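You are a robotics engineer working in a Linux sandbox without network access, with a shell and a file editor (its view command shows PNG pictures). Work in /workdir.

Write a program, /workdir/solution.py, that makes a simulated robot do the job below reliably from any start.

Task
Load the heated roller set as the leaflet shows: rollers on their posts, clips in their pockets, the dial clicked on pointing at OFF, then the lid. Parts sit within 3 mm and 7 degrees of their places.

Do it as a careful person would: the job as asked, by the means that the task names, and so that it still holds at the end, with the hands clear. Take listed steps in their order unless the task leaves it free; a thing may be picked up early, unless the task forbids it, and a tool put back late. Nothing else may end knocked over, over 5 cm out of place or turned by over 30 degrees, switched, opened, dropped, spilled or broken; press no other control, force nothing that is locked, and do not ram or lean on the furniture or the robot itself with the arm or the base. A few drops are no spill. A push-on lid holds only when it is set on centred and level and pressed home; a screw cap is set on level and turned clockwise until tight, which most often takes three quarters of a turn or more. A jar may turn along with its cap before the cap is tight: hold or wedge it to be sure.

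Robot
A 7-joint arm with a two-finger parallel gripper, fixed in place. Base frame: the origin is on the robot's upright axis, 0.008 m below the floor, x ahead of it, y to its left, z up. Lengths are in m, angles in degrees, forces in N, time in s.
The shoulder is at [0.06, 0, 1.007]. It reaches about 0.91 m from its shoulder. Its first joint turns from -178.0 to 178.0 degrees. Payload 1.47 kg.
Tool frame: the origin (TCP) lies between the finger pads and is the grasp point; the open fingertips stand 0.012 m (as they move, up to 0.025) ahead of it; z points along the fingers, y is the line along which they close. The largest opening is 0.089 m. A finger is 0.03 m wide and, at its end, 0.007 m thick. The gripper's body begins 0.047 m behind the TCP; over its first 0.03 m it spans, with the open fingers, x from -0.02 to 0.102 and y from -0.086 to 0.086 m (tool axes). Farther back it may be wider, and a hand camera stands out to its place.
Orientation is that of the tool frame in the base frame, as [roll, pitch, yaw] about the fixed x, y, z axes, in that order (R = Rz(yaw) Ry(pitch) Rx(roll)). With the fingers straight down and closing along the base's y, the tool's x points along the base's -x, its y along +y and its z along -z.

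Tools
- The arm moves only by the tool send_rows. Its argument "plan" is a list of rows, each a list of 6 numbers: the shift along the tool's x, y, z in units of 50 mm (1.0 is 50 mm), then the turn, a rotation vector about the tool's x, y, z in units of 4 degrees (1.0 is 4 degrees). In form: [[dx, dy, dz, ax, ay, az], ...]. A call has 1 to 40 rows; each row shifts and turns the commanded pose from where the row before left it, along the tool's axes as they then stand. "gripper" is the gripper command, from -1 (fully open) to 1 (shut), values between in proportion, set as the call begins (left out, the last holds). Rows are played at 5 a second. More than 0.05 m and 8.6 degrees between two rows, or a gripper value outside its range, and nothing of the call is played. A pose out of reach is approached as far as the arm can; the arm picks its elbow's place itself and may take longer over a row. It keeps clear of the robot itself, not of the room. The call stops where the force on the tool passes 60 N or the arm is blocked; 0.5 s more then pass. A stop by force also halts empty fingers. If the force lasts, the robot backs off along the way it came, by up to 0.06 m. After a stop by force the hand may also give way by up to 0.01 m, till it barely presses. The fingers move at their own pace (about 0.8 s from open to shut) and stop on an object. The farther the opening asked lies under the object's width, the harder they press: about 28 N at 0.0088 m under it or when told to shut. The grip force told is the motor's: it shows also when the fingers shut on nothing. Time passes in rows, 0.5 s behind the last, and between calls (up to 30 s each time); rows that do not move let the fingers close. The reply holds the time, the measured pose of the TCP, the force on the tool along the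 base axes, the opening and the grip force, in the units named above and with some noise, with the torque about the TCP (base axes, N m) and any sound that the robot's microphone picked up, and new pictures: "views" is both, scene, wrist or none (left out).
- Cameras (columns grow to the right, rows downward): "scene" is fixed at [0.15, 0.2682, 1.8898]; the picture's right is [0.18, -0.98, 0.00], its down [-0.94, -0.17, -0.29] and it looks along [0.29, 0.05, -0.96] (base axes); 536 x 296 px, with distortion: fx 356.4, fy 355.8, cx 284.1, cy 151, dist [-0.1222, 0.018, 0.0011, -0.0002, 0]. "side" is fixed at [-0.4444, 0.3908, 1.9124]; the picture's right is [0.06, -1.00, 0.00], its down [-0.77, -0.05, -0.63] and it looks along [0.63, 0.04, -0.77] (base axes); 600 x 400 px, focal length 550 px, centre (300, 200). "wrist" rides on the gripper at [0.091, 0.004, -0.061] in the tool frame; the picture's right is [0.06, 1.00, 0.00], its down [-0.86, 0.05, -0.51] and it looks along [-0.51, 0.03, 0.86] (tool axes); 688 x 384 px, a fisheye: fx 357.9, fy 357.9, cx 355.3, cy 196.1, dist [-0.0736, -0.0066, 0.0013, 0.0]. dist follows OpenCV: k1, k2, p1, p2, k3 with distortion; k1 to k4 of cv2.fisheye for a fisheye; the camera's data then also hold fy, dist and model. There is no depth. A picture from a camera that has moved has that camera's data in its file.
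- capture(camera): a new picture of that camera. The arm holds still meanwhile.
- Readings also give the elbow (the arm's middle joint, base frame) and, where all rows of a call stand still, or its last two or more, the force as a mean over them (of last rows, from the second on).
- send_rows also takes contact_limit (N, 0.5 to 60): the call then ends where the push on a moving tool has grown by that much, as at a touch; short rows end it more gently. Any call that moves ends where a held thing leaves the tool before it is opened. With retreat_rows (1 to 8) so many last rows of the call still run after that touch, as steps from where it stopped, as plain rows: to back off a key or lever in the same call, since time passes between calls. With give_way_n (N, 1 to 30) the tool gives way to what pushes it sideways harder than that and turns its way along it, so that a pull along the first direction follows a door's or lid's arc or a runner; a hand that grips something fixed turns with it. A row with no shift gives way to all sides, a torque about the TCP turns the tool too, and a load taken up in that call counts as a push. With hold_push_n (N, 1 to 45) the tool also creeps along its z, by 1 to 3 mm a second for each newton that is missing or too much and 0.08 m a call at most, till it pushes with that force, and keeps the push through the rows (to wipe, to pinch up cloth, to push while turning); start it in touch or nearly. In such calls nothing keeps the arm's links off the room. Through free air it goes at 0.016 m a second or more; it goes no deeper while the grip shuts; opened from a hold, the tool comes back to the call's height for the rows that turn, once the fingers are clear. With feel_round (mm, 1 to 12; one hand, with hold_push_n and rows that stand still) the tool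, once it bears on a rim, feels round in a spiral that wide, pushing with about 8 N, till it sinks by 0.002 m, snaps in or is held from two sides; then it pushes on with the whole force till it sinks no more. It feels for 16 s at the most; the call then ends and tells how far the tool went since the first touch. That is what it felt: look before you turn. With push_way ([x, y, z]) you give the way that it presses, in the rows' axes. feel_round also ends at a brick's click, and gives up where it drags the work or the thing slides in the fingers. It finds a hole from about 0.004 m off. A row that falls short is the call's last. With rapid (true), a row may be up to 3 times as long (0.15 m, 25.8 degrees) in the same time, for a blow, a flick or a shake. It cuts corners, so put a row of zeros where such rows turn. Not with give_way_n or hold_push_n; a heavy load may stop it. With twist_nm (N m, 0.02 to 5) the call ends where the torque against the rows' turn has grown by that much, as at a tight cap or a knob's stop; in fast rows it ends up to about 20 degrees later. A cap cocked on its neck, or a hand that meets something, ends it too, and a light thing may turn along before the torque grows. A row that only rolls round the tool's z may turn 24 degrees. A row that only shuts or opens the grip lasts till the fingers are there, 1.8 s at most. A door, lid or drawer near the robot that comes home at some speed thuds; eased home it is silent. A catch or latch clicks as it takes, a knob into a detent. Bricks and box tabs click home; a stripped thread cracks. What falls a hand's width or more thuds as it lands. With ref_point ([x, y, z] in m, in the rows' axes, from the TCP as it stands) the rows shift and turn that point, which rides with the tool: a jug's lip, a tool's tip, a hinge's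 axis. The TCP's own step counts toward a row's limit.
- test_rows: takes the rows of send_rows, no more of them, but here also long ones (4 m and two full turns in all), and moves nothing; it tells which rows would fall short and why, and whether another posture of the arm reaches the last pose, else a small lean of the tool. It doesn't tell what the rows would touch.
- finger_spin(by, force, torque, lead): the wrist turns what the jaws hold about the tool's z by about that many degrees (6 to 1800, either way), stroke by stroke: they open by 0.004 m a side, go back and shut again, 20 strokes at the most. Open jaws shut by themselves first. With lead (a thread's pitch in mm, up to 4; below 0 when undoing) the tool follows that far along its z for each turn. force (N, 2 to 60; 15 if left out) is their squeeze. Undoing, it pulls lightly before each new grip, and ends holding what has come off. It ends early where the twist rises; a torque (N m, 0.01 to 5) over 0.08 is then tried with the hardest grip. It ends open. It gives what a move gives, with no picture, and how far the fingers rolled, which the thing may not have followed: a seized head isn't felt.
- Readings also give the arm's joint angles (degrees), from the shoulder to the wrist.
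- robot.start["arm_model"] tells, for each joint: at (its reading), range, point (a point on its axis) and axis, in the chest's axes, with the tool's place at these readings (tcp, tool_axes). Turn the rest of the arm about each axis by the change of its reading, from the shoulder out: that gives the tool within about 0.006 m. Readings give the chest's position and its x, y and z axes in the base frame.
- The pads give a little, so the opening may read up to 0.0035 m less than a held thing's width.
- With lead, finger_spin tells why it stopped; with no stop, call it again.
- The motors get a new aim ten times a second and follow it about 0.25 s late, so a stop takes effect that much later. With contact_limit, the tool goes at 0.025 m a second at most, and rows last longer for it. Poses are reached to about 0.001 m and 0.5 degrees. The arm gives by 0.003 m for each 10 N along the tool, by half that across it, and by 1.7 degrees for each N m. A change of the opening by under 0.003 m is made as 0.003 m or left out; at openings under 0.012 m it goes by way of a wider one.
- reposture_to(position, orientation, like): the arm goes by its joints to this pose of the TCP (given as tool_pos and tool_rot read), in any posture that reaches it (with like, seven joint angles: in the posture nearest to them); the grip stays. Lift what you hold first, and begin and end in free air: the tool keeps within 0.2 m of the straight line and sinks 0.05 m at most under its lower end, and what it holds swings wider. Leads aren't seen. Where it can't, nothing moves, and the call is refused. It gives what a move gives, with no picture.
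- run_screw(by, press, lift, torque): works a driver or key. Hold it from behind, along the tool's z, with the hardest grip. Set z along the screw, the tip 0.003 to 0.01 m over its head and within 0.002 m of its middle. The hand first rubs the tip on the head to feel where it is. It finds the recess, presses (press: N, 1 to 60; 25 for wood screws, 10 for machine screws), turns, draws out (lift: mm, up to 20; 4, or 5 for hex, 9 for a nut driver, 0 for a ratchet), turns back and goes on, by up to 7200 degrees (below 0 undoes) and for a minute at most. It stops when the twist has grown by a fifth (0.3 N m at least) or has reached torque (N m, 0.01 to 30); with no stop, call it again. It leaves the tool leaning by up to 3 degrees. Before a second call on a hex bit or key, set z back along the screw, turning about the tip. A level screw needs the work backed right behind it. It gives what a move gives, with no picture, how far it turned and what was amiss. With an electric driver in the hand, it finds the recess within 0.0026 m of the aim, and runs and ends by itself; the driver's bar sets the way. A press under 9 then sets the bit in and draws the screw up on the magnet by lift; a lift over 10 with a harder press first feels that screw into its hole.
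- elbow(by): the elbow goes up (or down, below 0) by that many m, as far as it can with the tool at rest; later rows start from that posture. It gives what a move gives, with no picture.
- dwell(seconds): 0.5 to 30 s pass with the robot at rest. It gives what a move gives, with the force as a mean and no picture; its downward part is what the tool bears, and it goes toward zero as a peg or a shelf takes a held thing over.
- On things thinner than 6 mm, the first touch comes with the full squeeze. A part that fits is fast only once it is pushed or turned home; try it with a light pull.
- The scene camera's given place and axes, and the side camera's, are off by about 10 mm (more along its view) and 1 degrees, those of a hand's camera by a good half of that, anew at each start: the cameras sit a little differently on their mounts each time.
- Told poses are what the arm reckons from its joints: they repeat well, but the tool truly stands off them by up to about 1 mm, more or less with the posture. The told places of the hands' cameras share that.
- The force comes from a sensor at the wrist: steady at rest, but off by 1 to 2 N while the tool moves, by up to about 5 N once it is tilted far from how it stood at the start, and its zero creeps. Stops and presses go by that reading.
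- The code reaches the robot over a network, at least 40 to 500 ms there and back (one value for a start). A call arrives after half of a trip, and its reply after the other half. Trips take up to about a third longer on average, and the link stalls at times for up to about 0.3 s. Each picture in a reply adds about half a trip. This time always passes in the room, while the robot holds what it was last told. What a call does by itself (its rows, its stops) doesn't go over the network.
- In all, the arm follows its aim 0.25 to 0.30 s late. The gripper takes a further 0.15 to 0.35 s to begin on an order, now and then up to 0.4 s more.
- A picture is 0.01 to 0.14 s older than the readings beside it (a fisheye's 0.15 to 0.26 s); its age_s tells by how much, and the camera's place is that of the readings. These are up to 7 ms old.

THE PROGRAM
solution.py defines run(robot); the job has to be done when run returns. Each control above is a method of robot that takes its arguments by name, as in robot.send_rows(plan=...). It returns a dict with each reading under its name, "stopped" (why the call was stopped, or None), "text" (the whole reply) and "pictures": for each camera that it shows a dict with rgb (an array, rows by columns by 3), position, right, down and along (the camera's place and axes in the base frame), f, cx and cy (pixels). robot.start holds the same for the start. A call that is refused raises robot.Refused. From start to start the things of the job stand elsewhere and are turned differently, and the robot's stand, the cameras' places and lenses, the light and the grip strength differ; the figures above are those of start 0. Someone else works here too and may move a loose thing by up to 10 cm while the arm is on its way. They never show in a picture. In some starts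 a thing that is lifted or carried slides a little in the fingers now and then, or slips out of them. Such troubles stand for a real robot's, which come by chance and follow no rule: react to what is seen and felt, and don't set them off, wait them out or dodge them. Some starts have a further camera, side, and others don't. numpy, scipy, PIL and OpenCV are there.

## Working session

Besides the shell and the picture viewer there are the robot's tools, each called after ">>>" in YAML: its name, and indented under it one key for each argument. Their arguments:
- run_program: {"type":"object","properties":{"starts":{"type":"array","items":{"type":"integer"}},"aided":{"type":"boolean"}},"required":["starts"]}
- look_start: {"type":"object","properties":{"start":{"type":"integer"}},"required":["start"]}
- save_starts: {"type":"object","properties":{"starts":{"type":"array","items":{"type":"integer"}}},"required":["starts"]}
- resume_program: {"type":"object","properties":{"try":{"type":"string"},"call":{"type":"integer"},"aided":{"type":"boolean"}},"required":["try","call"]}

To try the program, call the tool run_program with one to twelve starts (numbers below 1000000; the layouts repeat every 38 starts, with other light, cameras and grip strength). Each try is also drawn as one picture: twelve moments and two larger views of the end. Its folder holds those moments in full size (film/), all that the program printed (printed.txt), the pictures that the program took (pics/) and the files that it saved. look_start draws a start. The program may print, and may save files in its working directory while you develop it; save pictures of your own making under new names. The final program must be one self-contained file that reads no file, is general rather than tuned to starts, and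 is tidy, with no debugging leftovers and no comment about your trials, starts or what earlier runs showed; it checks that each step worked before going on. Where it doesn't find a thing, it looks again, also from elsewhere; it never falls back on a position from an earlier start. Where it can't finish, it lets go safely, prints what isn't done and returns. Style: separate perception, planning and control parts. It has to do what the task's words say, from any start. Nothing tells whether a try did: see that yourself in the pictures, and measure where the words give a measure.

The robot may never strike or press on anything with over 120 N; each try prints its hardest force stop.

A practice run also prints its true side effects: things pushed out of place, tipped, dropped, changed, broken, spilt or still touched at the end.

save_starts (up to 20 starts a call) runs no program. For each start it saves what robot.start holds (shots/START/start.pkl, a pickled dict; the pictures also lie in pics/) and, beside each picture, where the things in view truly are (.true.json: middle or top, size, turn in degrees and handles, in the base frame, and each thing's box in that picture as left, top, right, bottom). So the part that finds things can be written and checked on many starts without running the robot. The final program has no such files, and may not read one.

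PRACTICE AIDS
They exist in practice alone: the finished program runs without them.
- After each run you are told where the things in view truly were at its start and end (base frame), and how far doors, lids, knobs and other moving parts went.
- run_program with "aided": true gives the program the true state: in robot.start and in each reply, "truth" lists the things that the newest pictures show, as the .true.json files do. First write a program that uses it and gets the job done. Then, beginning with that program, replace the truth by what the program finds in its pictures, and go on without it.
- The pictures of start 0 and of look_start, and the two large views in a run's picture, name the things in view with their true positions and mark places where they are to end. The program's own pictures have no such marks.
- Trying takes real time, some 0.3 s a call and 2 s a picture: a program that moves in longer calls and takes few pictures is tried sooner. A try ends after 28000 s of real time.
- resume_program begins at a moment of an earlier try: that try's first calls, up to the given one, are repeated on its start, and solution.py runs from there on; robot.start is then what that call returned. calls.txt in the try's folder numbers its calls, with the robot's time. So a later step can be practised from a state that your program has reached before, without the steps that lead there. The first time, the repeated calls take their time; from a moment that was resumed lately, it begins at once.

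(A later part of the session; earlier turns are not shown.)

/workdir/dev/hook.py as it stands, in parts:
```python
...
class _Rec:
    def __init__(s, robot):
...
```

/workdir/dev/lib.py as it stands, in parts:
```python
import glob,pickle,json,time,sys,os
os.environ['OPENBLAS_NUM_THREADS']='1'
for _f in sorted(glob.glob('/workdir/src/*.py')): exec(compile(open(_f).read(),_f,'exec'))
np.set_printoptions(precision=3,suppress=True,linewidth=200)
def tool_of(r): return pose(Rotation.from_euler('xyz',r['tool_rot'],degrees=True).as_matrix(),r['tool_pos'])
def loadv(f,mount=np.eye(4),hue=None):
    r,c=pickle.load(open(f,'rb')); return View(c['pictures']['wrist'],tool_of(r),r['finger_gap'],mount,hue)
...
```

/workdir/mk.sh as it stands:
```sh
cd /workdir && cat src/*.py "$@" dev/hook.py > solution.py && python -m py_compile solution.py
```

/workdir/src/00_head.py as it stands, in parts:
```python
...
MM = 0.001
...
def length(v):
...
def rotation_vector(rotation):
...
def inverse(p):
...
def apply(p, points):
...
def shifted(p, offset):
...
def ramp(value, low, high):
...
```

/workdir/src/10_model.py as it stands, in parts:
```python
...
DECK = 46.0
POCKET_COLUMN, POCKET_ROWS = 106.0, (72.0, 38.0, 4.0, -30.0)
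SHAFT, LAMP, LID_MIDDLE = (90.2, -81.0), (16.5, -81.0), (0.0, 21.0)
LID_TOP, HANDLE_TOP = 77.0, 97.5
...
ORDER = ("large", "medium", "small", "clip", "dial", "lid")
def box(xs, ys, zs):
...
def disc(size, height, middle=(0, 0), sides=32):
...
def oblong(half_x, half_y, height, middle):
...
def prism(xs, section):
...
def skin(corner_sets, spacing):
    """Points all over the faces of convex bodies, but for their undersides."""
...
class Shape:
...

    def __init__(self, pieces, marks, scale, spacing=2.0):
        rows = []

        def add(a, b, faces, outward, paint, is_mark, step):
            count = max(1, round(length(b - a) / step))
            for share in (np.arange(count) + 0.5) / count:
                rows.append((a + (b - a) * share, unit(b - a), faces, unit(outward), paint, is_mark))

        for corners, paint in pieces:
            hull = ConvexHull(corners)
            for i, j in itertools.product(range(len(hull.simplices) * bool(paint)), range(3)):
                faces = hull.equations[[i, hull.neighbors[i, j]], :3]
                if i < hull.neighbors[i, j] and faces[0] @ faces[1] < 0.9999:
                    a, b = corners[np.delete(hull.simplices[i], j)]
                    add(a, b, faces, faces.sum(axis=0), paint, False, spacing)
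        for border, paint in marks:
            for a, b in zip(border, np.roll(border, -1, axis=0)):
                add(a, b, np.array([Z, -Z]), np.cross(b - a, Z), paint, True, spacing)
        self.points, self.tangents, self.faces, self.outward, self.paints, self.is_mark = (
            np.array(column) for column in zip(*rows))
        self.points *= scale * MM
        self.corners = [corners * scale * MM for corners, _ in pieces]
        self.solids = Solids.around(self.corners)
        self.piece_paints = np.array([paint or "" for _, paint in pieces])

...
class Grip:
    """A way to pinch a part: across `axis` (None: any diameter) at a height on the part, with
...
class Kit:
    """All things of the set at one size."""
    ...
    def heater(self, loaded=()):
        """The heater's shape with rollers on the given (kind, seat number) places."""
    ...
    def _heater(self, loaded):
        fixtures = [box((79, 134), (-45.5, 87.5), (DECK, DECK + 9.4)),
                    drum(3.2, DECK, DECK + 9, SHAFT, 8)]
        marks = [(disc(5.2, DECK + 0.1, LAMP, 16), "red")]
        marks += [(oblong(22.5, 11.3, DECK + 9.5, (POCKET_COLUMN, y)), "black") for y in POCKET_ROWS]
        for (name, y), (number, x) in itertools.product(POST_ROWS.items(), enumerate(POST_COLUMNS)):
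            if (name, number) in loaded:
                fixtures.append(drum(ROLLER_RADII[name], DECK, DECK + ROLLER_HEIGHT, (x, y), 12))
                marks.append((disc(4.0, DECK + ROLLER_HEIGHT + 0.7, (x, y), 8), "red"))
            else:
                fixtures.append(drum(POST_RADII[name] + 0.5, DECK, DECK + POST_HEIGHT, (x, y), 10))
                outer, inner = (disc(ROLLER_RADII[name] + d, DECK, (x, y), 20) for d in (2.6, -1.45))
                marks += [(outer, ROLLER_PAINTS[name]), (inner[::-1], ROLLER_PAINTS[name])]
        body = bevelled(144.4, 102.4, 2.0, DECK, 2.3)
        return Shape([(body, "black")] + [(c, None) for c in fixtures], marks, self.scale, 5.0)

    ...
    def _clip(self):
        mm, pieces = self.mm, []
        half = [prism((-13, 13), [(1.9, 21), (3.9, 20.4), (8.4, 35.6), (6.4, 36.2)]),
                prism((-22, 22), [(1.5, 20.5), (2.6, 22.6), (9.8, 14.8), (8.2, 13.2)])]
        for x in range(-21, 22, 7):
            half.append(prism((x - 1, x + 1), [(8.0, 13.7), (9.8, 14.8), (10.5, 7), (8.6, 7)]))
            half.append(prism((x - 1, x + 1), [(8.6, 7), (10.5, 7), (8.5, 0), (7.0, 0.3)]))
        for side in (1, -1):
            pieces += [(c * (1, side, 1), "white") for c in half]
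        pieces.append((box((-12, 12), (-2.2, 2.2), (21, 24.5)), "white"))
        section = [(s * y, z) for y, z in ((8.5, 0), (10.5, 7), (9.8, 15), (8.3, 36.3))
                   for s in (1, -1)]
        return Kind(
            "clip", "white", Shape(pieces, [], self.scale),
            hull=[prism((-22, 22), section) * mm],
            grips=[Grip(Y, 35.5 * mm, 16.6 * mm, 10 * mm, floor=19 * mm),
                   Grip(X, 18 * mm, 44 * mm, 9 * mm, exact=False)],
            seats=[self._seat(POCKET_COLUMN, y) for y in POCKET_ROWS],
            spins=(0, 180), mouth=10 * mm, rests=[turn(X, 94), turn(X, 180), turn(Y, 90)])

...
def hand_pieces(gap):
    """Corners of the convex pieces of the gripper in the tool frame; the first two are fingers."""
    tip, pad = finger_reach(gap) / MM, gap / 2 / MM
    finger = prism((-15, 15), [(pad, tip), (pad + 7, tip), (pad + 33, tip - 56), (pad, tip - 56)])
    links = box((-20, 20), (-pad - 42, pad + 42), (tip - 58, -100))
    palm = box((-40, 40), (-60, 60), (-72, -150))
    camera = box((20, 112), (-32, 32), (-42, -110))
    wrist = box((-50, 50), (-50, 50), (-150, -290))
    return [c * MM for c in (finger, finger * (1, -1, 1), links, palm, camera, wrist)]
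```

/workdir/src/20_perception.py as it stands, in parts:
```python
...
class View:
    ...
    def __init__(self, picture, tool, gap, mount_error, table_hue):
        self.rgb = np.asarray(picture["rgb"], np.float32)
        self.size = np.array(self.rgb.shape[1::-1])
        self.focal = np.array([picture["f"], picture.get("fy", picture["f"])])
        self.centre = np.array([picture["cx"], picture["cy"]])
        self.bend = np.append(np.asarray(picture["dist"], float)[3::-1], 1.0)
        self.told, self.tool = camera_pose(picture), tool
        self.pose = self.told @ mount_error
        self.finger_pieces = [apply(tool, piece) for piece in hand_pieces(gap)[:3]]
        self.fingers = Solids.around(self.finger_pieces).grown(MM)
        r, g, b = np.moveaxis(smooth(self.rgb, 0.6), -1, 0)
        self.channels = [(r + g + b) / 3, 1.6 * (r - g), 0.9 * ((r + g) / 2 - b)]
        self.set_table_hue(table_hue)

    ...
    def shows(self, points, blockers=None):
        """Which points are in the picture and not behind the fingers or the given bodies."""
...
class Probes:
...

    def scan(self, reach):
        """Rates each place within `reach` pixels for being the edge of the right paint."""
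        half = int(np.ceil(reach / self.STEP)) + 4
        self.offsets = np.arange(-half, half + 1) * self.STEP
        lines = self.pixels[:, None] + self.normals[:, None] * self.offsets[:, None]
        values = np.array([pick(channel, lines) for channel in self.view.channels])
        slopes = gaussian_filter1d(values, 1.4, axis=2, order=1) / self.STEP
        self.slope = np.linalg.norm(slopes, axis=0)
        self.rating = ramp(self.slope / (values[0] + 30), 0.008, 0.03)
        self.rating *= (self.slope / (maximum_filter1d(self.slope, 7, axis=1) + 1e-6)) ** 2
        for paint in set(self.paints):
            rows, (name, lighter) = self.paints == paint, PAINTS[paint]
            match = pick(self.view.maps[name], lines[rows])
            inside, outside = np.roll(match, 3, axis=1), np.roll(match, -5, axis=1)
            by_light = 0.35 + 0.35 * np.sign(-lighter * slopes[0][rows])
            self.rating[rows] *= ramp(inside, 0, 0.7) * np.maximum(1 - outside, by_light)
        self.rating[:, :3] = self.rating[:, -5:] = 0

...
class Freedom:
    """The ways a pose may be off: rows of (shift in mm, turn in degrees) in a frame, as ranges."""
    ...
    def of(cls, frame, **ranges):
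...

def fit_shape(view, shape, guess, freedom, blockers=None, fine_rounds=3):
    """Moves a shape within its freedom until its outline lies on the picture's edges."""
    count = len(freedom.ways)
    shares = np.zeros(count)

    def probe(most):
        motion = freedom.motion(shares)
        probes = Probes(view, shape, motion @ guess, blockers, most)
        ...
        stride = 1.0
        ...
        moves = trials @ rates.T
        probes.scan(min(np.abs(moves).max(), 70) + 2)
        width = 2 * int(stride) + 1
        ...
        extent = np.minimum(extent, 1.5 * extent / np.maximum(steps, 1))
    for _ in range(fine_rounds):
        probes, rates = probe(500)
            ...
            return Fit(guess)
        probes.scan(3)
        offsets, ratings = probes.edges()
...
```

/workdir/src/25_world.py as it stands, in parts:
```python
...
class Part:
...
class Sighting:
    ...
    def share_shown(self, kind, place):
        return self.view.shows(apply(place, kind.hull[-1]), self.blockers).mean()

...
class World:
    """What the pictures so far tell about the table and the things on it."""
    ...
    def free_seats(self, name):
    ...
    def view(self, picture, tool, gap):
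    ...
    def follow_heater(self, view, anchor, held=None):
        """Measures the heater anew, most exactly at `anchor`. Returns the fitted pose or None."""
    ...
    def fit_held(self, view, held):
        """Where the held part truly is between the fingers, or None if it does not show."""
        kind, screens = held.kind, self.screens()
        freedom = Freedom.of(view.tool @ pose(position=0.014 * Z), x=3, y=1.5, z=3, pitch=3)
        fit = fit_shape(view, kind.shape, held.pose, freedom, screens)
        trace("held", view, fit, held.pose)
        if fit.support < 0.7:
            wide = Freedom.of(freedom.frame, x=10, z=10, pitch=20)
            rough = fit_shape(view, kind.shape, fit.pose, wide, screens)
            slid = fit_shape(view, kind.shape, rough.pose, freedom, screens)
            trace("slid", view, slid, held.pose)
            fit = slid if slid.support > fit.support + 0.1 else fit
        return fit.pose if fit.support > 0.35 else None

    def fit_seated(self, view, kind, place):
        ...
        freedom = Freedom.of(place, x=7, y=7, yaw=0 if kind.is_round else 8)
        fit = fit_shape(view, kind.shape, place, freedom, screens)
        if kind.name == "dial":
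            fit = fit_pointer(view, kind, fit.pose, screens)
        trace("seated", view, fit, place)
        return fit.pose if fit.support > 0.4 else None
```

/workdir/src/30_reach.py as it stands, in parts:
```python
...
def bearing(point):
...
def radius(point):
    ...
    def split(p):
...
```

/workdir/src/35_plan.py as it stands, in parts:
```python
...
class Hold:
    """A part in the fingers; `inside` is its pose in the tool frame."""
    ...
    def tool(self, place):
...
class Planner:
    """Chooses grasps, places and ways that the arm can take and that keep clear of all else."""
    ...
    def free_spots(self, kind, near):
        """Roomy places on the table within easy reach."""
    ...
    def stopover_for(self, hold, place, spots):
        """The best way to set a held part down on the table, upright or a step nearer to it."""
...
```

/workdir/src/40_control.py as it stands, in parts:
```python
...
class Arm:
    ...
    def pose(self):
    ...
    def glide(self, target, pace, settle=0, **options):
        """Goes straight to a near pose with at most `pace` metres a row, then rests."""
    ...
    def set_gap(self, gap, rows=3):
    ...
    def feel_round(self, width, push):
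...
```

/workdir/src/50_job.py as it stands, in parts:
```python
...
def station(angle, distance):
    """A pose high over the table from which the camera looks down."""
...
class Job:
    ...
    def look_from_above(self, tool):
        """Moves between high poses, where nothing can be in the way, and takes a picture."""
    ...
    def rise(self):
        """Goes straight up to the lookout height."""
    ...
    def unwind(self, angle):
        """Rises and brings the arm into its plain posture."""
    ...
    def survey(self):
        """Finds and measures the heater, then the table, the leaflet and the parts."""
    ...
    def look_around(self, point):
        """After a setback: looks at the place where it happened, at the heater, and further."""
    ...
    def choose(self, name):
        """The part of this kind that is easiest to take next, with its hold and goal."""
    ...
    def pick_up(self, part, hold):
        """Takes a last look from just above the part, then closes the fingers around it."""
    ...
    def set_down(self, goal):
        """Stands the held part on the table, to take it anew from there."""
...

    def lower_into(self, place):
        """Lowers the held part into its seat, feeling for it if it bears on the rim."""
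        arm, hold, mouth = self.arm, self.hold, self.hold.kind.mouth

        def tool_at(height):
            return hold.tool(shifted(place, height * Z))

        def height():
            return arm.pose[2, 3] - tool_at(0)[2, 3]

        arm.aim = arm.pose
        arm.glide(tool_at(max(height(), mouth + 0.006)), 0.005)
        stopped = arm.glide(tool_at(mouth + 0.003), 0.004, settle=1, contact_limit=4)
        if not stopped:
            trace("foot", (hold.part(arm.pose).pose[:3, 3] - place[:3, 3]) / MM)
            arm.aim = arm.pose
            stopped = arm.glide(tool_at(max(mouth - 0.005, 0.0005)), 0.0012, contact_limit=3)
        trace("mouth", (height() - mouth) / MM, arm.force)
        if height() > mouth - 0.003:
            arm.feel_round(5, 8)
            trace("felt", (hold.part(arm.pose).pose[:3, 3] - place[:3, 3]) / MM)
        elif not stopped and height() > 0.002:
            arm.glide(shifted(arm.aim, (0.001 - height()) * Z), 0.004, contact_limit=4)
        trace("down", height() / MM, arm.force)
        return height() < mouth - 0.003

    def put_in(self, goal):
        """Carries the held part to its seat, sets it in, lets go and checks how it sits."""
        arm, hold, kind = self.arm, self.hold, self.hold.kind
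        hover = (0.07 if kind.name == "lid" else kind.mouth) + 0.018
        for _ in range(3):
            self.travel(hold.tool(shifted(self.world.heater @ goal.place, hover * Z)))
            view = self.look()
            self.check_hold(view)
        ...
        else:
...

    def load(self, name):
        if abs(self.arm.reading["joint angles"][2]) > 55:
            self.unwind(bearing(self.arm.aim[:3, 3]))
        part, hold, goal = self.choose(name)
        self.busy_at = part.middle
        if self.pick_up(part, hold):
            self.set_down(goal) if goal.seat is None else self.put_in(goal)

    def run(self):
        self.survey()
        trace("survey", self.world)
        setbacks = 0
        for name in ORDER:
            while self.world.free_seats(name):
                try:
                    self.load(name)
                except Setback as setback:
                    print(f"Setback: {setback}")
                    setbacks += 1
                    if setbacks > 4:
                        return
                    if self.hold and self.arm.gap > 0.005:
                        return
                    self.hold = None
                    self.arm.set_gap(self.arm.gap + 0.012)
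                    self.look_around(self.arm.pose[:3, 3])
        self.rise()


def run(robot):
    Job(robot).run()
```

View /workdir/tmp/a.png

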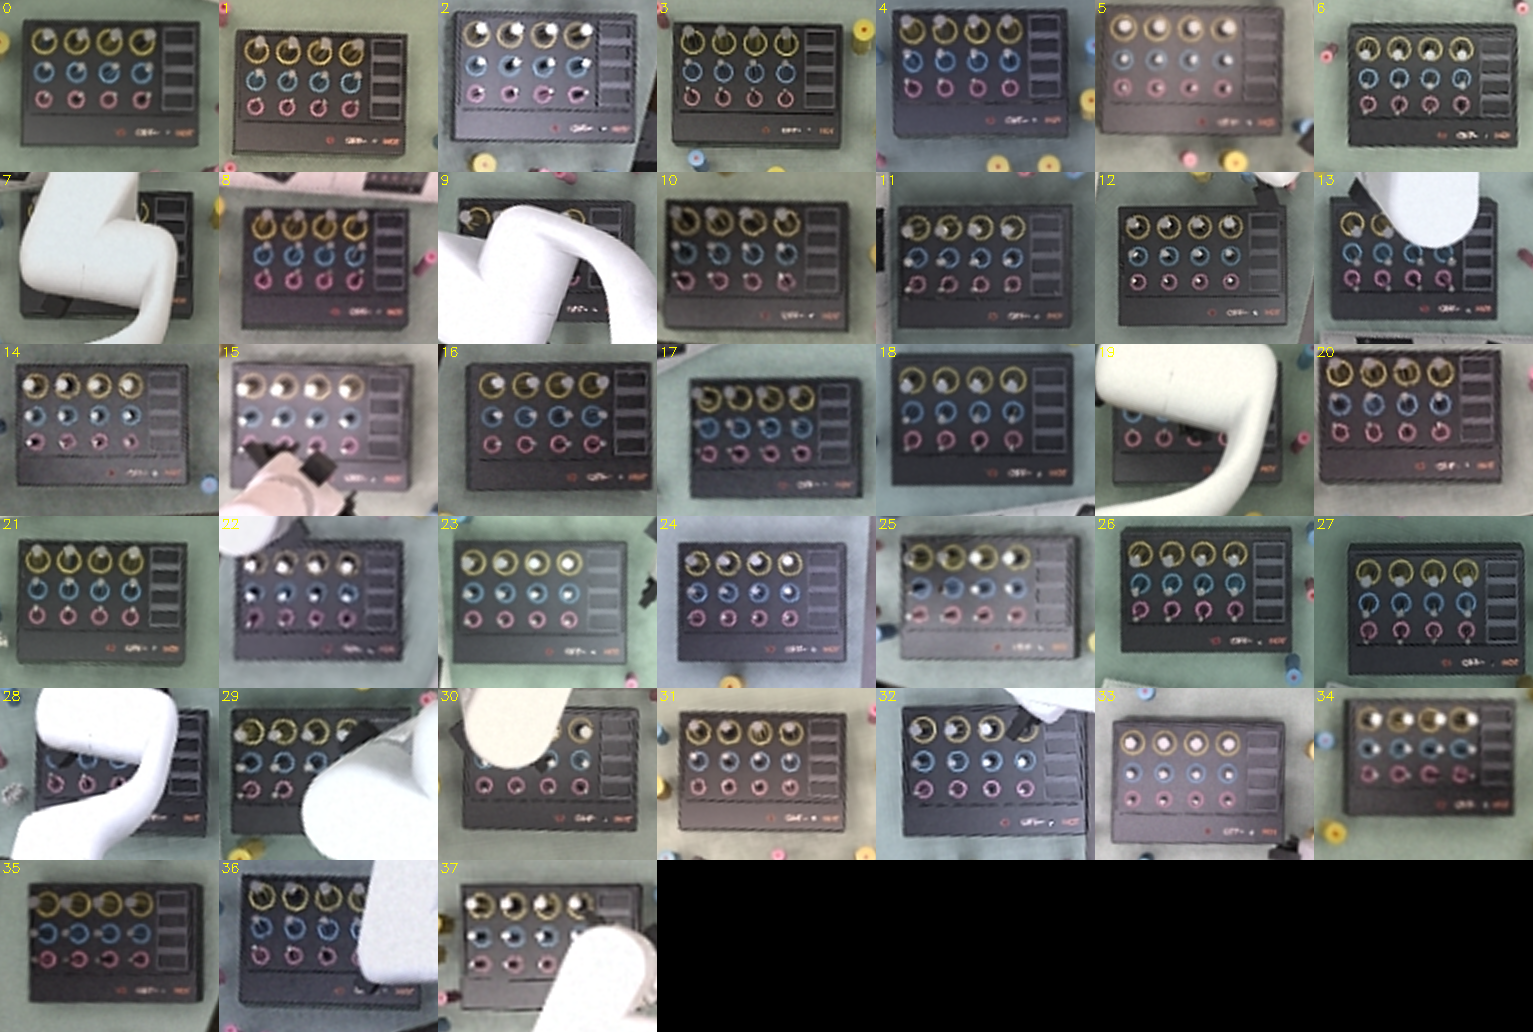

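```bash
cd /workdir && python - <<'EOF'
import re
def sub(f,a,b,n=1):
    s=open(f).read(); assert s.count(a)>=1,(f,a); open(f,'w').write(s.replace(a,b) if n==0 else s.replace(a,b,n))
m='src/10_model.py'
sub(m,'SHAFT, LAMP, LID_MIDDLE = (90.2, -81.0), (16.5, -81.0), (0.0, 21.0)','SHAFT, LID_MIDDLE = (90.2, -81.0), (0.0, 21.0)\nLAMP, LETTER_O, OFF_TICK = (16.5, -81.0), (48.0, -81.0), (73.6, -81.0)')
sub(m,'''    def __init__(self, pieces, marks, scale, spacing=2.0):
        rows = []
''','''    def __init__(self, pieces, marks, scale, spacing=2.0, above=-1.0):
        rows = []
''')
sub(m,'''                    add(a, b, faces, faces.sum(axis=0), paint, False, spacing)''','''                    if max(a[2], b[2]) > above:
                        add(a, b, faces, faces.sum(axis=0), paint, False, spacing)''')
sub(m,'''paint, True, spacing)''','''paint, True, min(spacing, 2.0))''')
sub(m,'''        marks = [(disc(5.2, DECK + 0.1, LAMP, 16), "red")]
''','''        marks = [(disc(5.2, DECK + 0.1, LAMP, 16), "red"), (disc(4.8, DECK, LETTER_O, 24), "white"),
                 (oblong(2.6, 1.5, DECK, OFF_TICK), "white")]
''')
sub(m,'marks, self.scale, 5.0)','marks, self.scale, 6.0, 8.0)')
sub(m,'''Grip(Y, 35.5 * mm, 16.6 * mm, 10 * mm, floor=19 * mm)''','''Grip(Y, 15 * mm, 19.6 * mm, 2 * mm, floor=10 * mm)''')
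sub(m,'''    finger = prism((-15, 15), [(pad, tip), (pad + 7, tip), (pad + 33, tip - 56), (pad, tip - 56)])
    links = box((-20, 20), (-pad - 42, pad + 42), (tip - 58, -100))
    palm''','''    finger = np.vstack([box((-15, 15), (pad, pad + 7), (tip, tip - 40)),
                        box((-7, 7), (pad + 12,), (tip - 10, tip - 40))])
    knuckle = prism((-18, 18), [(pad, tip - 36), (pad + 18, tip - 36), (pad + 36, tip - 58),
                                (pad, tip - 58)])
    links = box((-20, 20), (-pad - 42, pad + 42), (tip - 58, -100))
    palm''')
sub(m,'''    return [c * MM for c in (finger, finger * (1, -1, 1), links, palm, camera, wrist)]''','''    pairs = [piece * (1, side, 1) for piece in (finger, knuckle) for side in (1, -1)]
    return [piece * MM for piece in pairs + [links, palm, camera, wrist]]''')
p='src/20_perception.py'
sub(p,'hand_pieces(gap)[:3]','hand_pieces(gap)[:5]')
sub(p,'''    def scan(self, reach):
        """Rates each place within `reach` pixels for being the edge of the right paint."""''','''    def scan(self, reach, lenience=0.0):
        """Rates each place within `reach` pixels for being the edge of the right paint.
        `lenience` is what an edge of the wrong colour still counts."""''')
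sub(p,'''            self.rating[rows] *= ramp(inside, 0, 0.7) * np.maximum(1 - outside, by_light)''','''            fitting = ramp(inside, 0, 0.7) * np.maximum(1 - outside, by_light)
            self.rating[rows] *= lenience + (1 - lenience) * fitting''')
sub(p,'blockers=None, fine_rounds=3):','blockers=None, lenience=0.0):')
sub(p,'probes.scan(min(np.abs(moves).max(), 70) + 2)','probes.scan(min(np.abs(moves).max(), 70) + 2, lenience)')
sub(p,'range(fine_rounds)','range(3)')
sub(p,'probes.scan(3)','probes.scan(3, lenience)')
w='src/25_world.py'
sub(w,'''        return self.view.shows(apply(place, kind.hull[-1]), self.blockers).mean()''','''        """How much of a part is in sight; of the big lid, half is as good as all."""
        points = apply(place, kind.skin[::len(kind.skin) // 40 + 1])
        return self.view.shows(points, self.blockers).mean() * (2 if kind.name == "lid" else 1)''')
sub(w,'''        freedom = Freedom.of(view.tool @ pose(position=0.014 * Z), x=3, y=1.5, z=3, pitch=3)
        fit = fit_shape(view, kind.shape, held.pose, freedom, screens)
        trace("held", view, fit, held.pose)
        if fit.support < 0.7:
            wide = Freedom.of(freedom.frame, x=10, z=10, pitch=20)
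            rough = fit_shape(view, kind.shape, fit.pose, wide, screens)
            slid = fit_shape(view, kind.shape, rough.pose, freedom, screens)
''','''        frame, roll = view.tool @ pose(position=0.014 * Z), 5 * (kind.name == "clip")
        freedom = Freedom.of(frame, x=3, y=1.5, z=3, pitch=3, roll=roll)
        fit = fit_shape(view, kind.shape, held.pose, freedom, screens, 0.5)
        trace("held", view, fit, held.pose)
        if fit.support < 0.85:
            wide = Freedom.of(frame, x=10, z=10, pitch=20, roll=2 * roll)
            rough = fit_shape(view, kind.shape, fit.pose, wide, screens, 0.5)
            slid = fit_shape(view, kind.shape, rough.pose, freedom, screens, 0.5)
''')
sub(w,'return fit.pose if fit.support > 0.35 else None','return fit.pose if fit.support > 0.5 else None')
h='dev/hook.py'
open(h,'a').write('''
def _state(j):
    w=j.world; h=j.hold
    return dict(camera=j.camera,mount_error=w.mount_error,table_hue=w.table_hue,scale=w.kit.scale,table=w.table,heater=w.heater,leaflet=w.leaflet,leaflet_skin=w.leaflet_skin,worktop=w.worktop,
      parts=[(p.kind.name,p.pose,p.seen_from,p.seat) for p in w.parts],hold=h and (h.kind.name,[g is h.grip for g in h.kind.grips].index(True),h.inside))
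_look=Job.look
def _look2(self):
    v=_look(self); _pk.dump(_state(self),open(f'w{_REC.n:04d}.pkl','wb')); return v
Job.look=_look2
_load=Job.load
def _load2(self,*a):
    _pk.dump(_state(self),open(f's{_REC.n:04d}.pkl','wb')); return _load(self,*a)
Job.load=_load2
''')
open('dev/restore.py','w').write('''
def restore(d):
    w=World(); w.kit=Kit(d['scale'])
    for k in ('mount_error','table_hue','table','heater','leaflet','leaflet_skin','worktop'): setattr(w,k,d[k])
    w.parts=[Part(w.kit.kinds[n],p,s,t) for n,p,s,t in d['parts']]
    h=d['hold']
    return w,h and Hold(w.kit.kinds[h[0]],w.kit.kinds[h[0]].grips[h[1]],h[2])
''')
open('dev/lib.py','a').write('''
exec(open('/workdir/dev/restore.py').read())
def at(run,n):
    d=glob.glob(f'/workdir/runs/{run}')[0]; w,h=restore(pickle.load(open(f'{d}/w{n:04d}.pkl','rb')))
    return w,h,loadv(f'{d}/p{n:04d}.pkl',w.mount_error,w.table_hue)
def sub(f,a,b):
    f=glob.glob(f'/workdir/src/{f}*')[0]; s=open(f).read(); assert s.count(a)==1,(f,s.count(a),a); open(f,'w').write(s.replace(a,b))
''')
open('dev/ed.py','w').write('''import glob
def sub(f,a,b):
    f=glob.glob(f'/workdir/src/{f}*')[0]; s=open(f).read(); assert s.count(a)==1,(f,s.count(a),a); open(f,'w').write(s.replace(a,b))
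def between(f,a,b,new):
    f=glob.glob(f'/workdir/src/{f}*')[0]; s=open(f).read(); assert s.count(a)==1,(f,s.count(a),a); i=s.index(a); j=s.index(b,i+len(a)) if b else len(s); open(f,'w').write(s[:i]+new+s[j:])
''')
open('mkres.sh','w').write('''# usage: sh mkres.sh runs/X/sNNNN.pkl [extra.py]
cd /workdir && python - "$1" <<'E'
import sys
open('tmp/resume.py','w').write(open('dev/restore.py').read()+f"""
import pickle
_D=pickle.loads({open(sys.argv[1],'rb').read()!r})
_init=Job.__init__
def _init2(self,robot):
    robot.start=dict(robot.dwell(seconds=.5)); robot.start['pictures']=robot.capture(camera='wrist')['pictures']
    _init(self,robot); self.world,self.hold=restore(_D)
Job.__init__=_init2
Job.survey=lambda self:None
""")
E
sh mk.sh tmp/resume.py $2
''')
EOF
cat > tmp/t.py <<'EOF'
exec(open('/workdir/dev/lib.py').read())
def trace(tag,v,f,g):
    d=v.tool[:3,:3].T@(f.pose[:3,3]-g[:3,3])/MM; e=v.tool[:3,:3].T@rotation_vector(f.pose[:3,:3]@g[:3,:3].T)
    print(f'{tag} s={f.support:.2f} d={d.round(1)} e={e.round(1)}',end=' | ')
for run in ('011_start0','011_start13'):
    cal=pickle.load(open(f'runs/{run}/cal.pkl','rb'))
    w=World(); w.kit=Kit(cal[2]); w.mount_error=cal[0]; w.table_hue=cal[3]; w.heater=cal[1]; w.table=cal[1][2,3]; w.worktop,w.leaflet=cal[4:6]
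    names=[]; 
    for l in open(f'runs/{run}/log.txt'):
        if l.startswith(' choose'): name=l.split()[1]
        if l.startswith(' held') or l.startswith(' seated'):
            n=int(l.split()[1][1:]); v=loadv(f'runs/{run}/p{n:04d}.pkl',cal[0],cal[3]); k=w.kit.kinds[name]
            if l.startswith(' held'):
                g=pickle.load(open(f'runs/{run}/f{n:04d}_held.pkl','rb'))[1]
                if name in('large','small'): continue
                print(name,n,end=' '); p=w.fit_held(v,Part(k,g))
                w.heater=pickle.load(open(f'runs/{run}/f{n:04d}_heater.pkl','rb'))[1]
                w.follow_heater(v,apply(inverse(w.heater),g[:3,3]),Part(k,g)); print()
            else:
                g=pickle.load(open(f'runs/{run}/f{n:04d}_seated.pkl','rb'))[1]
                s=int(np.argmin([length((w.heater@x)[:3,3]-g[:3,3]) for x in k.seats])); w.parts.append(Part(k,w.heater@k.seats[s],seat=s))
EOF
python tmp/t.py
```

```text
medium 87 held s=0.98 d=[ 0.3  0.3 -0.9] e=[-0. -0.  0.] | heater s=0.97 d=[-0.1  0.6 -0.3] e=[-0.1  0.   0. ] | 
medium 101 held s=0.96 d=[ 0.5  0.6 -1.2] e=[ 0. -0. -0.] | heater s=0.99 d=[-0.   0.1 -0. ] e=[-0.1  0.   0. ] | 
medium 115 held s=0.95 d=[ 1.1  0.1 -0.9] e=[-0.   0.3  0. ] | heater s=0.98 d=[-0.1 -0.2 -0.2] e=[-0.1  0.2 -0. ] | 
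medium 129 held s=0.97 d=[ 0.7  0.4 -0.8] e=[-0. -0.  0.] | heater s=0.99 d=[0.1 0.5 0.2] e=[-0.2  0.1 -0.1] | 
clip 199 held s=0.98 d=[ 0.1  0.8 -0.3] e=[-1.1 -0.1 -0. ] | heater s=0.93 d=[-0.8 -1.   0.1] e=[0.  0.  0.1] | 
clip 213 held s=0.97 d=[-0.3  0.2 -0.5] e=[-0.1  0.   0. ] | heater s=0.94 d=[0.1 0.2 0. ] e=[-0.  0. -0.] | 
clip 227 held s=0.96 d=[ 0.9  0.  -0.5] e=[0.1 0.7 0. ] | heater s=0.92 d=[-0.3 -0.3  0.3] e=[0. 0. 0.] | 
clip 241 held s=0.99 d=[ 0.3  0.6 -0.3] e=[0.1 0.2 0. ] | heater s=0.89 d=[ 0.2 -0.1  0. ] e=[0.1 0.  0.1] | 
dial 255 held s=0.97 d=[ 1.7  0.4 -1.4] e=[ 0.   1.1 -0. ] | heater s=0.99 d=[-1.5  1.7 -0.6] e=[ 0.1 -0.  -0.1] | 
medium 85 held s=0.99 d=[ 0.9  0.2 -0.7] e=[-0.   0.6  0. ] | heater s=0.99 d=[-1.6 -0.4  0. ] e=[-0.   0.1  0. ] | 
medium 99 held s=0.99 d=[ 1.3  0.3 -2. ] e=[-0.   0.5 -0. ] | heater s=1.00 d=[ 0.7  0.1 -0.4] e=[0.  0.1 0. ] | 
medium 113 held s=0.98 d=[ 0.8  0.4 -0.9] e=[ 0.   0.5 -0. ] | heater s=1.00 d=[ 0.6 -0.1 -0.6] e=[0.  0.1 0. ] | 
medium 127 held s=0.99 d=[ 0.9  0.1 -1.1] e=[-0.   0.3 -0. ] | heater s=0.99 d=[-0.4 -0.4 -0.3] e=[ 0.1  0.2 -0. ] | 
clip 197 held s=0.97 d=[-0.7 -2.9 -1.5] e=[5.4 0.2 0. ] | heater s=0.95 d=[-0.7  1.9 -0.4] e=[-0.  0.  0.] | 
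clip 213 held s=0.99 d=[-0.3  0.3  0.2] e=[ 0.2 -0.   0. ] | heater s=0.93 d=[-0.1 -0.2 -0.3] e=[0.  0.  0.1] | 
clip 227 held s=0.57 d=[ 1.3 -4.2 -1.8] e=[5. 1. 0.] | slid s=0.95 d=[ 0.1 -8.2  2.8] e=[14.5 -0.1  0.1] | heater s=0.90 d=[ 0.2  0.1 -0.3] e=[-0. -0. -0.] | 
clip 233 held s=0.61 d=[2.6 1.  1.8] e=[-0.9  1.1 -0. ] | slid s=0.72 d=[ 0.8  4.3 20. ] e=[-5.7 -5.6 -0.1] | heater s=0.88 d=[-0.8 -0.3 -0.4] e=[-0.   0.  -0.1] | 
clip 239 held s=0.74 d=[ 0.8  4.  -1.6] e=[-4.   0.5  0. ] | slid s=0.66 d=[-7.9  7.8 11.6] e=[-10.4 -13.   -0.5] | heater s=0.86 d=[-0.8 -0.6 -0.5] e=[-0.   0.  -0.1] | 
clip 253 held s=0.64 d=[3.2 2.  1.6] e=[-2.1  1.4  0. ] | slid s=0.76 d=[15.   1.2 -0.8] e=[-0.9 11.2  0.2] | heater s=0.94 d=[-0.6  0.5 -0. ] e=[-0.1  0.  -0.1] | 
dial 267 held s=0.99 d=[ 0.7  0.4 -1.4] e=[-0.   0.3 -0. ] | heater s=0.83 d=[-1.4 -0.2 -0.3] e=[0.1 0.  0.1] | 
```

```bash
cd /workdir && python - <<'EOF'
exec(open('dev/ed.py').read())
sub('25','if fit.support < 0.85:','if fit.support < 0.9:')
sub('25','fit = slid if slid.support > fit.support + 0.1 else fit','fit = slid if slid.support > fit.support + 0.05 else fit')
sub('25','return fit.pose if fit.support > 0.5 else None','return fit.pose if fit.support > 0.8 else None')
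sub('25','''        fit = fit_shape(view, kind.shape, place, freedom, screens)
        if kind.name == "dial":''','''        fit = fit_shape(view, kind.shape, place, freedom, screens, 0.3)
        if kind.name == "dial":''')
sub('25','return fit.pose if fit.support > 0.4 else None','return fit.pose if fit.support > 0.7 else None')
between('50','    def lower_into(self, place):','    def put_in(','''    def lower_into(self, place):
        """Lowers the held part into its seat, feeling for it if it bears on the rim."""
        arm, hold, mouth = self.arm, self.hold, self.hold.kind.mouth

        def height():
            return arm.pose[2, 3] - hold.tool(place)[2, 3]

        def steer(level, pace, aside=0.0):
            arm.aim = arm.pose
            target = hold.tool(shifted(place, level * Z + aside * place[:3, 0]))
            return arm.glide(target, pace, contact_limit=3)

        for above in (0.009, 0.006, 0.003):
            if steer(mouth + above, 0.004):
                break
            trace("foot", (hold.part(arm.pose).pose[:3, 3] - place[:3, 3]) / MM)
        for aside in (0.0, 0.001, -0.001, 0.002, -0.002) if hold.kind.name == "clip" else (0.0,):
            if aside:
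                steer(mouth + 0.002, 0.004, aside)
            stopped = steer(max(mouth - 0.006, 0.0005), 0.0012, aside)
            trace("mouth", (hold.part(arm.pose).pose[:3, 3] - place[:3, 3] - mouth * Z) / MM, arm.force, bool(stopped))
            if height() < mouth - 0.0035:
                break
        else:
            arm.feel_round(4, 6)
            trace("felt", (hold.part(arm.pose).pose[:3, 3] - place[:3, 3]) / MM, arm.reading["text"][-300:].replace("\\n", " "))
        if height() < mouth - 0.0035 and height() > 0.002:
            arm.glide(shifted(arm.aim, (0.001 - height()) * Z), 0.004, contact_limit=4)
        trace("down", height() / MM, arm.force)
        return height() < mouth - 0.0035

''')
between('50','    def load(self, name):',None,'''    def load(self, name):
        if abs(self.arm.reading["joint angles"][2]) > 55:
            self.unwind(bearing(self.arm.aim[:3, 3]))
        part, hold, goal = self.choose(name)
        if self.pick_up(part, hold):
            self.set_down(goal) if goal.seat is None else self.put_in(goal)

    def free_hand(self):
        """Sets down what the fingers still hold, and opens them."""
        arm, hold = self.arm, self.hold
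        if hold:
            arm.set_gap(0.0)
        if hold and arm.gap > 0.004:
            planner, part = Planner(self.world), hold.part(arm.pose)
            goal = planner.stopover_for(hold, part.pose, planner.free_spots(hold.kind, part.middle))
            if goal:
                return self.set_down(goal)
        self.hold = None
        arm.set_gap(arm.gap + 0.008)

    def run(self):
        self.survey()
        trace("survey", self.world)
        setbacks, troubled = 0, None
        for name in ORDER:
            while self.world.free_seats(name):
                try:
                    if troubled is not None:
                        self.free_hand()
                        self.look_around(troubled)
                        troubled = None
                    self.load(name)
                except Setback as setback:
                    print(f"Setback: {setback}")
                    setbacks += 1
                    troubled = self.arm.pose[:3, 3]
                    if setbacks > 4:
                        return
        self.rise()
        self.look_from_above(station(bearing(self.world.heater[:3, 3]), radius(self.world.heater[:3, 3]) - 0.04))


def run(robot):
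    Job(robot).run()
''')
EOF
sh mk.sh
```

```text
(no output)
```

>>> run_program:
  starts: [38,51,39,40]

```text
start 38: the program did not end by itself; ended at 41033 s after 23272 calls; force stops 0; side effects: the hand isn't clear of hr clip1; picture: runs/012_start38/film.png
truly, at the start (base frame, m): roller heater middle [0.468, 0.372, 0.793], turned -27.0 degrees; large heated roller middle [0.259, 0.411, 0.779], turned -37.0 degrees; large heated roller middle [0.331, 0.506, 0.779], turned 177.0 degrees; large heated roller middle [0.564, 0.085, 0.779], turned 116.0 degrees; large heated roller middle [0.367, 0.6, 0.779], turned -159.0 degrees; medium heated roller middle [0.619, 0.096, 0.779], turned -65.0 degrees; medium heated roller middle [0.313, 0.253, 0.779], turned -37.0 degrees; medium heated roller middle [0.247, 0.503, 0.779], turned -171.0 degrees; medium heated roller middle [0.717, 0.219, 0.779], turned -96.0 degrees; small heated roller middle [0.558, 0.168, 0.779], turned -78.0 degrees; small heated roller middle [0.169, 0.383, 0.779], turned -33.0 degrees; small heated roller middle [0.46, 0.205, 0.779], turned -42.0 degrees; small heated roller middle [0.627, 0.255, 0.779], turned 61.0 degrees; white roller clip middle [0.111, 0.434, 0.766], turned -72.0 degrees; white roller clip middle [0.167, 0.501, 0.766], turned -78.0 degrees; white roller clip middle [0.241, 0.624, 0.766], turned 176.0 degrees
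truly, at the end (base frame, m): roller heater middle [0.468, 0.372, 0.793], turned -27.0 degrees; large heated roller middle [0.448, 0.455, 0.824], turned -94.0 degrees; large heated roller middle [0.401, 0.479, 0.824], turned -124.0 degrees; large heated roller middle [0.54, 0.408, 0.824], turned 111.0 degrees; large heated roller middle [0.494, 0.431, 0.824], turned -176.0 degrees; medium heated roller middle [0.378, 0.434, 0.824], turned -23.0 degrees; medium heated roller middle [0.425, 0.411, 0.824], turned -29.0 degrees; medium heated roller middle [0.472, 0.388, 0.824], turned 146.0 degrees; medium heated roller middle [0.519, 0.364, 0.824], turned -77.0 degrees; small heated roller middle [0.406, 0.372, 0.824], turned -50.0 degrees; small heated roller middle [0.359, 0.396, 0.824], turned -57.0 degrees; small heated roller middle [0.499, 0.325, 0.824], turned -40.0 degrees; small heated roller middle [0.452, 0.349, 0.824], turned 79.0 degrees; white roller clip middle [0.111, 0.434, 0.766], turned -72.0 degrees; white roller clip middle [0.179, 0.53, 0.766], turned -97.0 degrees; white roller clip middle [0.549, 0.297, 0.811], turned 153.0 degrees

start 51: the program ran to its end; ended at 666 s after 265 calls; force stops 0; side effects: hr medium0 is still touched; picture: runs/012_start51/film.png
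truly, at the start (base frame, m): roller heater middle [0.591, 0.27, 0.787], turned 118.0 degrees; large heated roller middle [0.529, 0.054, 0.774], turned -35.0 degrees; large heated roller middle [0.568, -0.043, 0.774], turned -87.0 degrees; large heated roller middle [0.351, 0.322, 0.774], turned -139.0 degrees; large heated roller middle [0.65, 0.002, 0.774], turned -15.0 degrees; medium heated roller middle [0.373, 0.416, 0.774], turned -160.0 degrees; medium heated roller middle [0.504, 0.012, 0.774], turned -52.0 degrees; medium heated roller middle [0.483, 0.511, 0.774], turned -84.0 degrees; medium heated roller middle [0.759, 0.045, 0.774], turned 10.0 degrees; small heated roller middle [0.652, 0.073, 0.774], turned -175.0 degrees; small heated roller middle [0.293, 0.413, 0.774], turned -145.0 degrees; small heated roller middle [0.386, 0.271, 0.774], turned -55.0 degrees; small heated roller middle [0.501, 0.442, 0.774], turned 76.0 degrees; white roller clip middle [0.201, 0.532, 0.762], turned -46.0 degrees; white roller clip middle [0.268, 0.466, 0.762], turned -54.0 degrees; white roller clip middle [0.323, 0.476, 0.762], turned -26.0 degrees
truly, at the end (base frame, m): roller heater middle [0.591, 0.27, 0.787], turned 118.0 degrees; large heated roller middle [0.562, 0.194, 0.816], turned -74.0 degrees; large heated roller middle [0.585, 0.15, 0.816], turned -57.0 degrees; large heated roller middle [0.515, 0.281, 0.816], turned -106.0 degrees; large heated roller middle [0.538, 0.238, 0.816], turned 12.0 degrees; medium heated roller middle [0.627, 0.172, 0.859], turned 170.0 degrees; medium heated roller middle [0.556, 0.303, 0.816], turned -25.0 degrees; medium heated roller middle [0.58, 0.26, 0.816], turned -109.0 degrees; medium heated roller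 middle [0.603, 0.216, 0.816], turned 28.0 degrees; small heated roller middle [0.652, 0.073, 0.774], turned -175.0 degrees; small heated roller middle [0.293, 0.413, 0.774], turned -145.0 degrees; small heated roller middle [0.386, 0.271, 0.774], turned -55.0 degrees; small heated roller middle [0.501, 0.442, 0.774], turned 76.0 degrees; white roller clip middle [0.201, 0.532, 0.762], turned -46.0 degrees; white roller clip middle [0.268, 0.466, 0.762], turned -54.0 degrees; white roller clip middle [0.323, 0.476, 0.762], turned -26.0 degrees
survey [0.5891 0.2699 0.7438] 118.1 0.9333 18 []
Setback: the large part is no longer where it was
Setback: a move stopped: stopped in row 6: the held thing left the tool; the commanded pose is now the measured one
Setback: the medium part did not go into its place
Setback: the medium part did not go into its place
Setback: the medium part did not go into its place
 cpu 30

start 39: the program ran to its end; ended at 1332 s after 727 calls; force stops 0; side effects: none; picture: runs/012_start39/film.png
truly, at the start (base frame, m): roller heater middle [0.655, 0.197, 0.791], turned -36.0 degrees; large heated roller middle [0.605, 0.47, 0.778], turned -147.0 degrees; large heated roller middle [0.404, 0.337, 0.778], turned -22.0 degrees; large heated roller middle [0.635, 0.002, 0.778], turned 173.0 degrees; large heated roller middle [0.686, -0.038, 0.778], turned -61.0 degrees; medium heated roller middle [0.558, 0.068, 0.778], turned 117.0 degrees; medium heated roller middle [0.746, -0.028, 0.778], turned -55.0 degrees; medium heated roller middle [0.781, 0.023, 0.778], turned -90.0 degrees; medium heated roller middle [0.517, 0.448, 0.778], turned -3.0 degrees; small heated roller middle [0.519, 0.391, 0.778],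 turned -89.0 degrees; small heated roller middle [0.601, 0.39, 0.778], turned -89.0 degrees; small heated roller middle [0.883, 0.138, 0.778], turned 13.0 degrees; small heated roller middle [0.466, 0.18, 0.778], turned -126.0 degrees; white roller clip middle [0.354, 0.395, 0.766], turned 165.0 degrees; white roller clip middle [0.304, 0.44, 0.766], turned -51.0 degrees; white roller clip middle [0.463, 0.483, 0.766], turned 97.0 degrees
truly, at the end (base frame, m): roller heater middle [0.655, 0.197, 0.791], turned -36.0 degrees; large heated roller middle [0.688, 0.249, 0.82], turned -167.0 degrees; large heated roller middle [0.728, 0.22, 0.82], turned -74.0 degrees; large heated roller middle [0.649, 0.279, 0.82], turned 166.0 degrees; large heated roller middle [0.609, 0.308, 0.82], turned -21.0 degrees; medium heated roller middle [0.621, 0.241, 0.82], turned 125.0 degrees; medium heated roller middle [0.66, 0.211, 0.82], turned -34.0 degrees; medium heated roller middle [0.58, 0.271, 0.82], turned -67.0 degrees; medium heated roller middle [0.7, 0.182, 0.82], turned -28.0 degrees; small heated roller middle [0.636, 0.179, 0.82], turned -114.0 degrees; small heated roller middle [0.556, 0.238, 0.82], turned -106.0 degrees; small heated roller middle [0.676, 0.149, 0.82], turned 33.0 degrees; small heated roller middle [0.596, 0.208, 0.82], turned -175.0 degrees; white roller clip middle [0.401, 0.409, 0.766], turned 146.0 degrees; white roller clip middle [0.756, 0.167, 0.808], turned 144.0 degrees; white roller clip middle [0.718, 0.116, 0.808], turned -36.0 degrees
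survey [0.6556 0.1985 0.7477] -36.4 0.9372 19 []
Setback: a move stopped: stopped in row 9: the held thing left the tool; the commanded pose is now the measured one
Setback: a move stopped: stopped in row 9: the held thing left the tool; the commanded pose is now the measured one
Setback: no clip part was found that the hand can take
Setback: no clip part was found that the hand can take
Setback: no clip part was found that the hand can take
 cpu 53

start 40: the program ran to its end; ended at 1414 s after 659 calls; force stops 0; side effects: none; picture: runs/012_start40/film.png
truly, at the start (base frame, m): roller heater middle [0.454, -0.113, 0.784], turned -167.0 degrees; large heated roller middle [0.518, 0.048, 0.769], turned 127.0 degrees; large heated roller middle [0.336, 0.096, 0.769], turned -166.0 degrees; large heated roller middle [0.48, -0.287, 0.769], turned 146.0 degrees; large heated roller middle [0.357, -0.401, 0.769], turned -87.0 degrees; medium heated roller middle [0.303, -0.35, 0.769], turned 90.0 degrees; medium heated roller middle [0.385, -0.349, 0.769], turned -115.0 degrees; medium heated roller middle [0.316, 0.023, 0.769], turned -137.0 degrees; medium heated roller middle [0.471, -0.389, 0.769], turned -116.0 degrees; small heated roller middle [0.422, 0.042, 0.769], turned -140.0 degrees; small heated roller middle [0.555, 0.092, 0.769], turned -126.0 degrees; small heated roller middle [0.427, -0.277, 0.769], turned 173.0 degrees; small heated roller middle [0.418, 0.129, 0.769], turned 156.0 degrees; white roller clip middle [0.433, 0.22, 0.756], turned -98.0 degrees; white roller clip middle [0.378, 0.227, 0.756], turned -99.0 degrees; white roller clip middle [0.487, 0.105, 0.756], turned -88.0 degrees
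truly, at the end (base frame, m): roller heater middle [0.427, -0.128, 0.784], turned -165.0 degrees; large heated roller middle [0.396, -0.207, 0.815], turned 15.0 degrees; large heated roller middle [0.553, -0.164, 0.815], turned 148.0 degrees; large heated roller middle [0.448, -0.192, 0.815], turned 146.0 degrees; large heated roller middle [0.501, -0.178, 0.815], turned -27.0 degrees; medium heated roller middle [0.487, -0.129, 0.815], turned 105.0 degrees; medium heated roller middle [0.435, -0.143, 0.815], turned -113.0 degrees; medium heated roller middle [0.539, -0.115, 0.815], turned -172.0 degrees; medium heated roller middle [0.382, -0.157, 0.815], turned -118.0 degrees; small heated roller middle [0.528, -0.071, 0.815], turned 176.0 degrees; small heated roller middle [0.372, -0.114, 0.815], turned -169.0 degrees; small heated roller middle [0.423, -0.1, 0.815], turned -171.0 degrees; small heated roller middle [0.475, -0.086, 0.815], turned 95.0 degrees; white roller clip middle [0.438, 0.212, 0.748], turned -88.0 degrees; white roller clip middle [0.378, 0.227, 0.756], turned -99.0 degrees; white roller clip middle [0.333, -0.193, 0.802], turned -165.0 degrees
survey [ 0.4538 -0.1141  0.7358] -166.9 1.0184 18 []
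Setback: the heater is no longer where it was
Setback: a move stopped: stopped in row 21: the held thing left the tool; the commanded pose is now the measured one
Setback: a move stopped: stopped in row 8: the held thing left the tool; the commanded pose is now the measured one
Setback: a move stopped: stopped in row 9: the held thing left the tool; the commanded pose is now the measured one
Setback: a move stopped: stopped in row 10: the held thing left the tool; the commanded pose is now the measured one
 cpu 40
```

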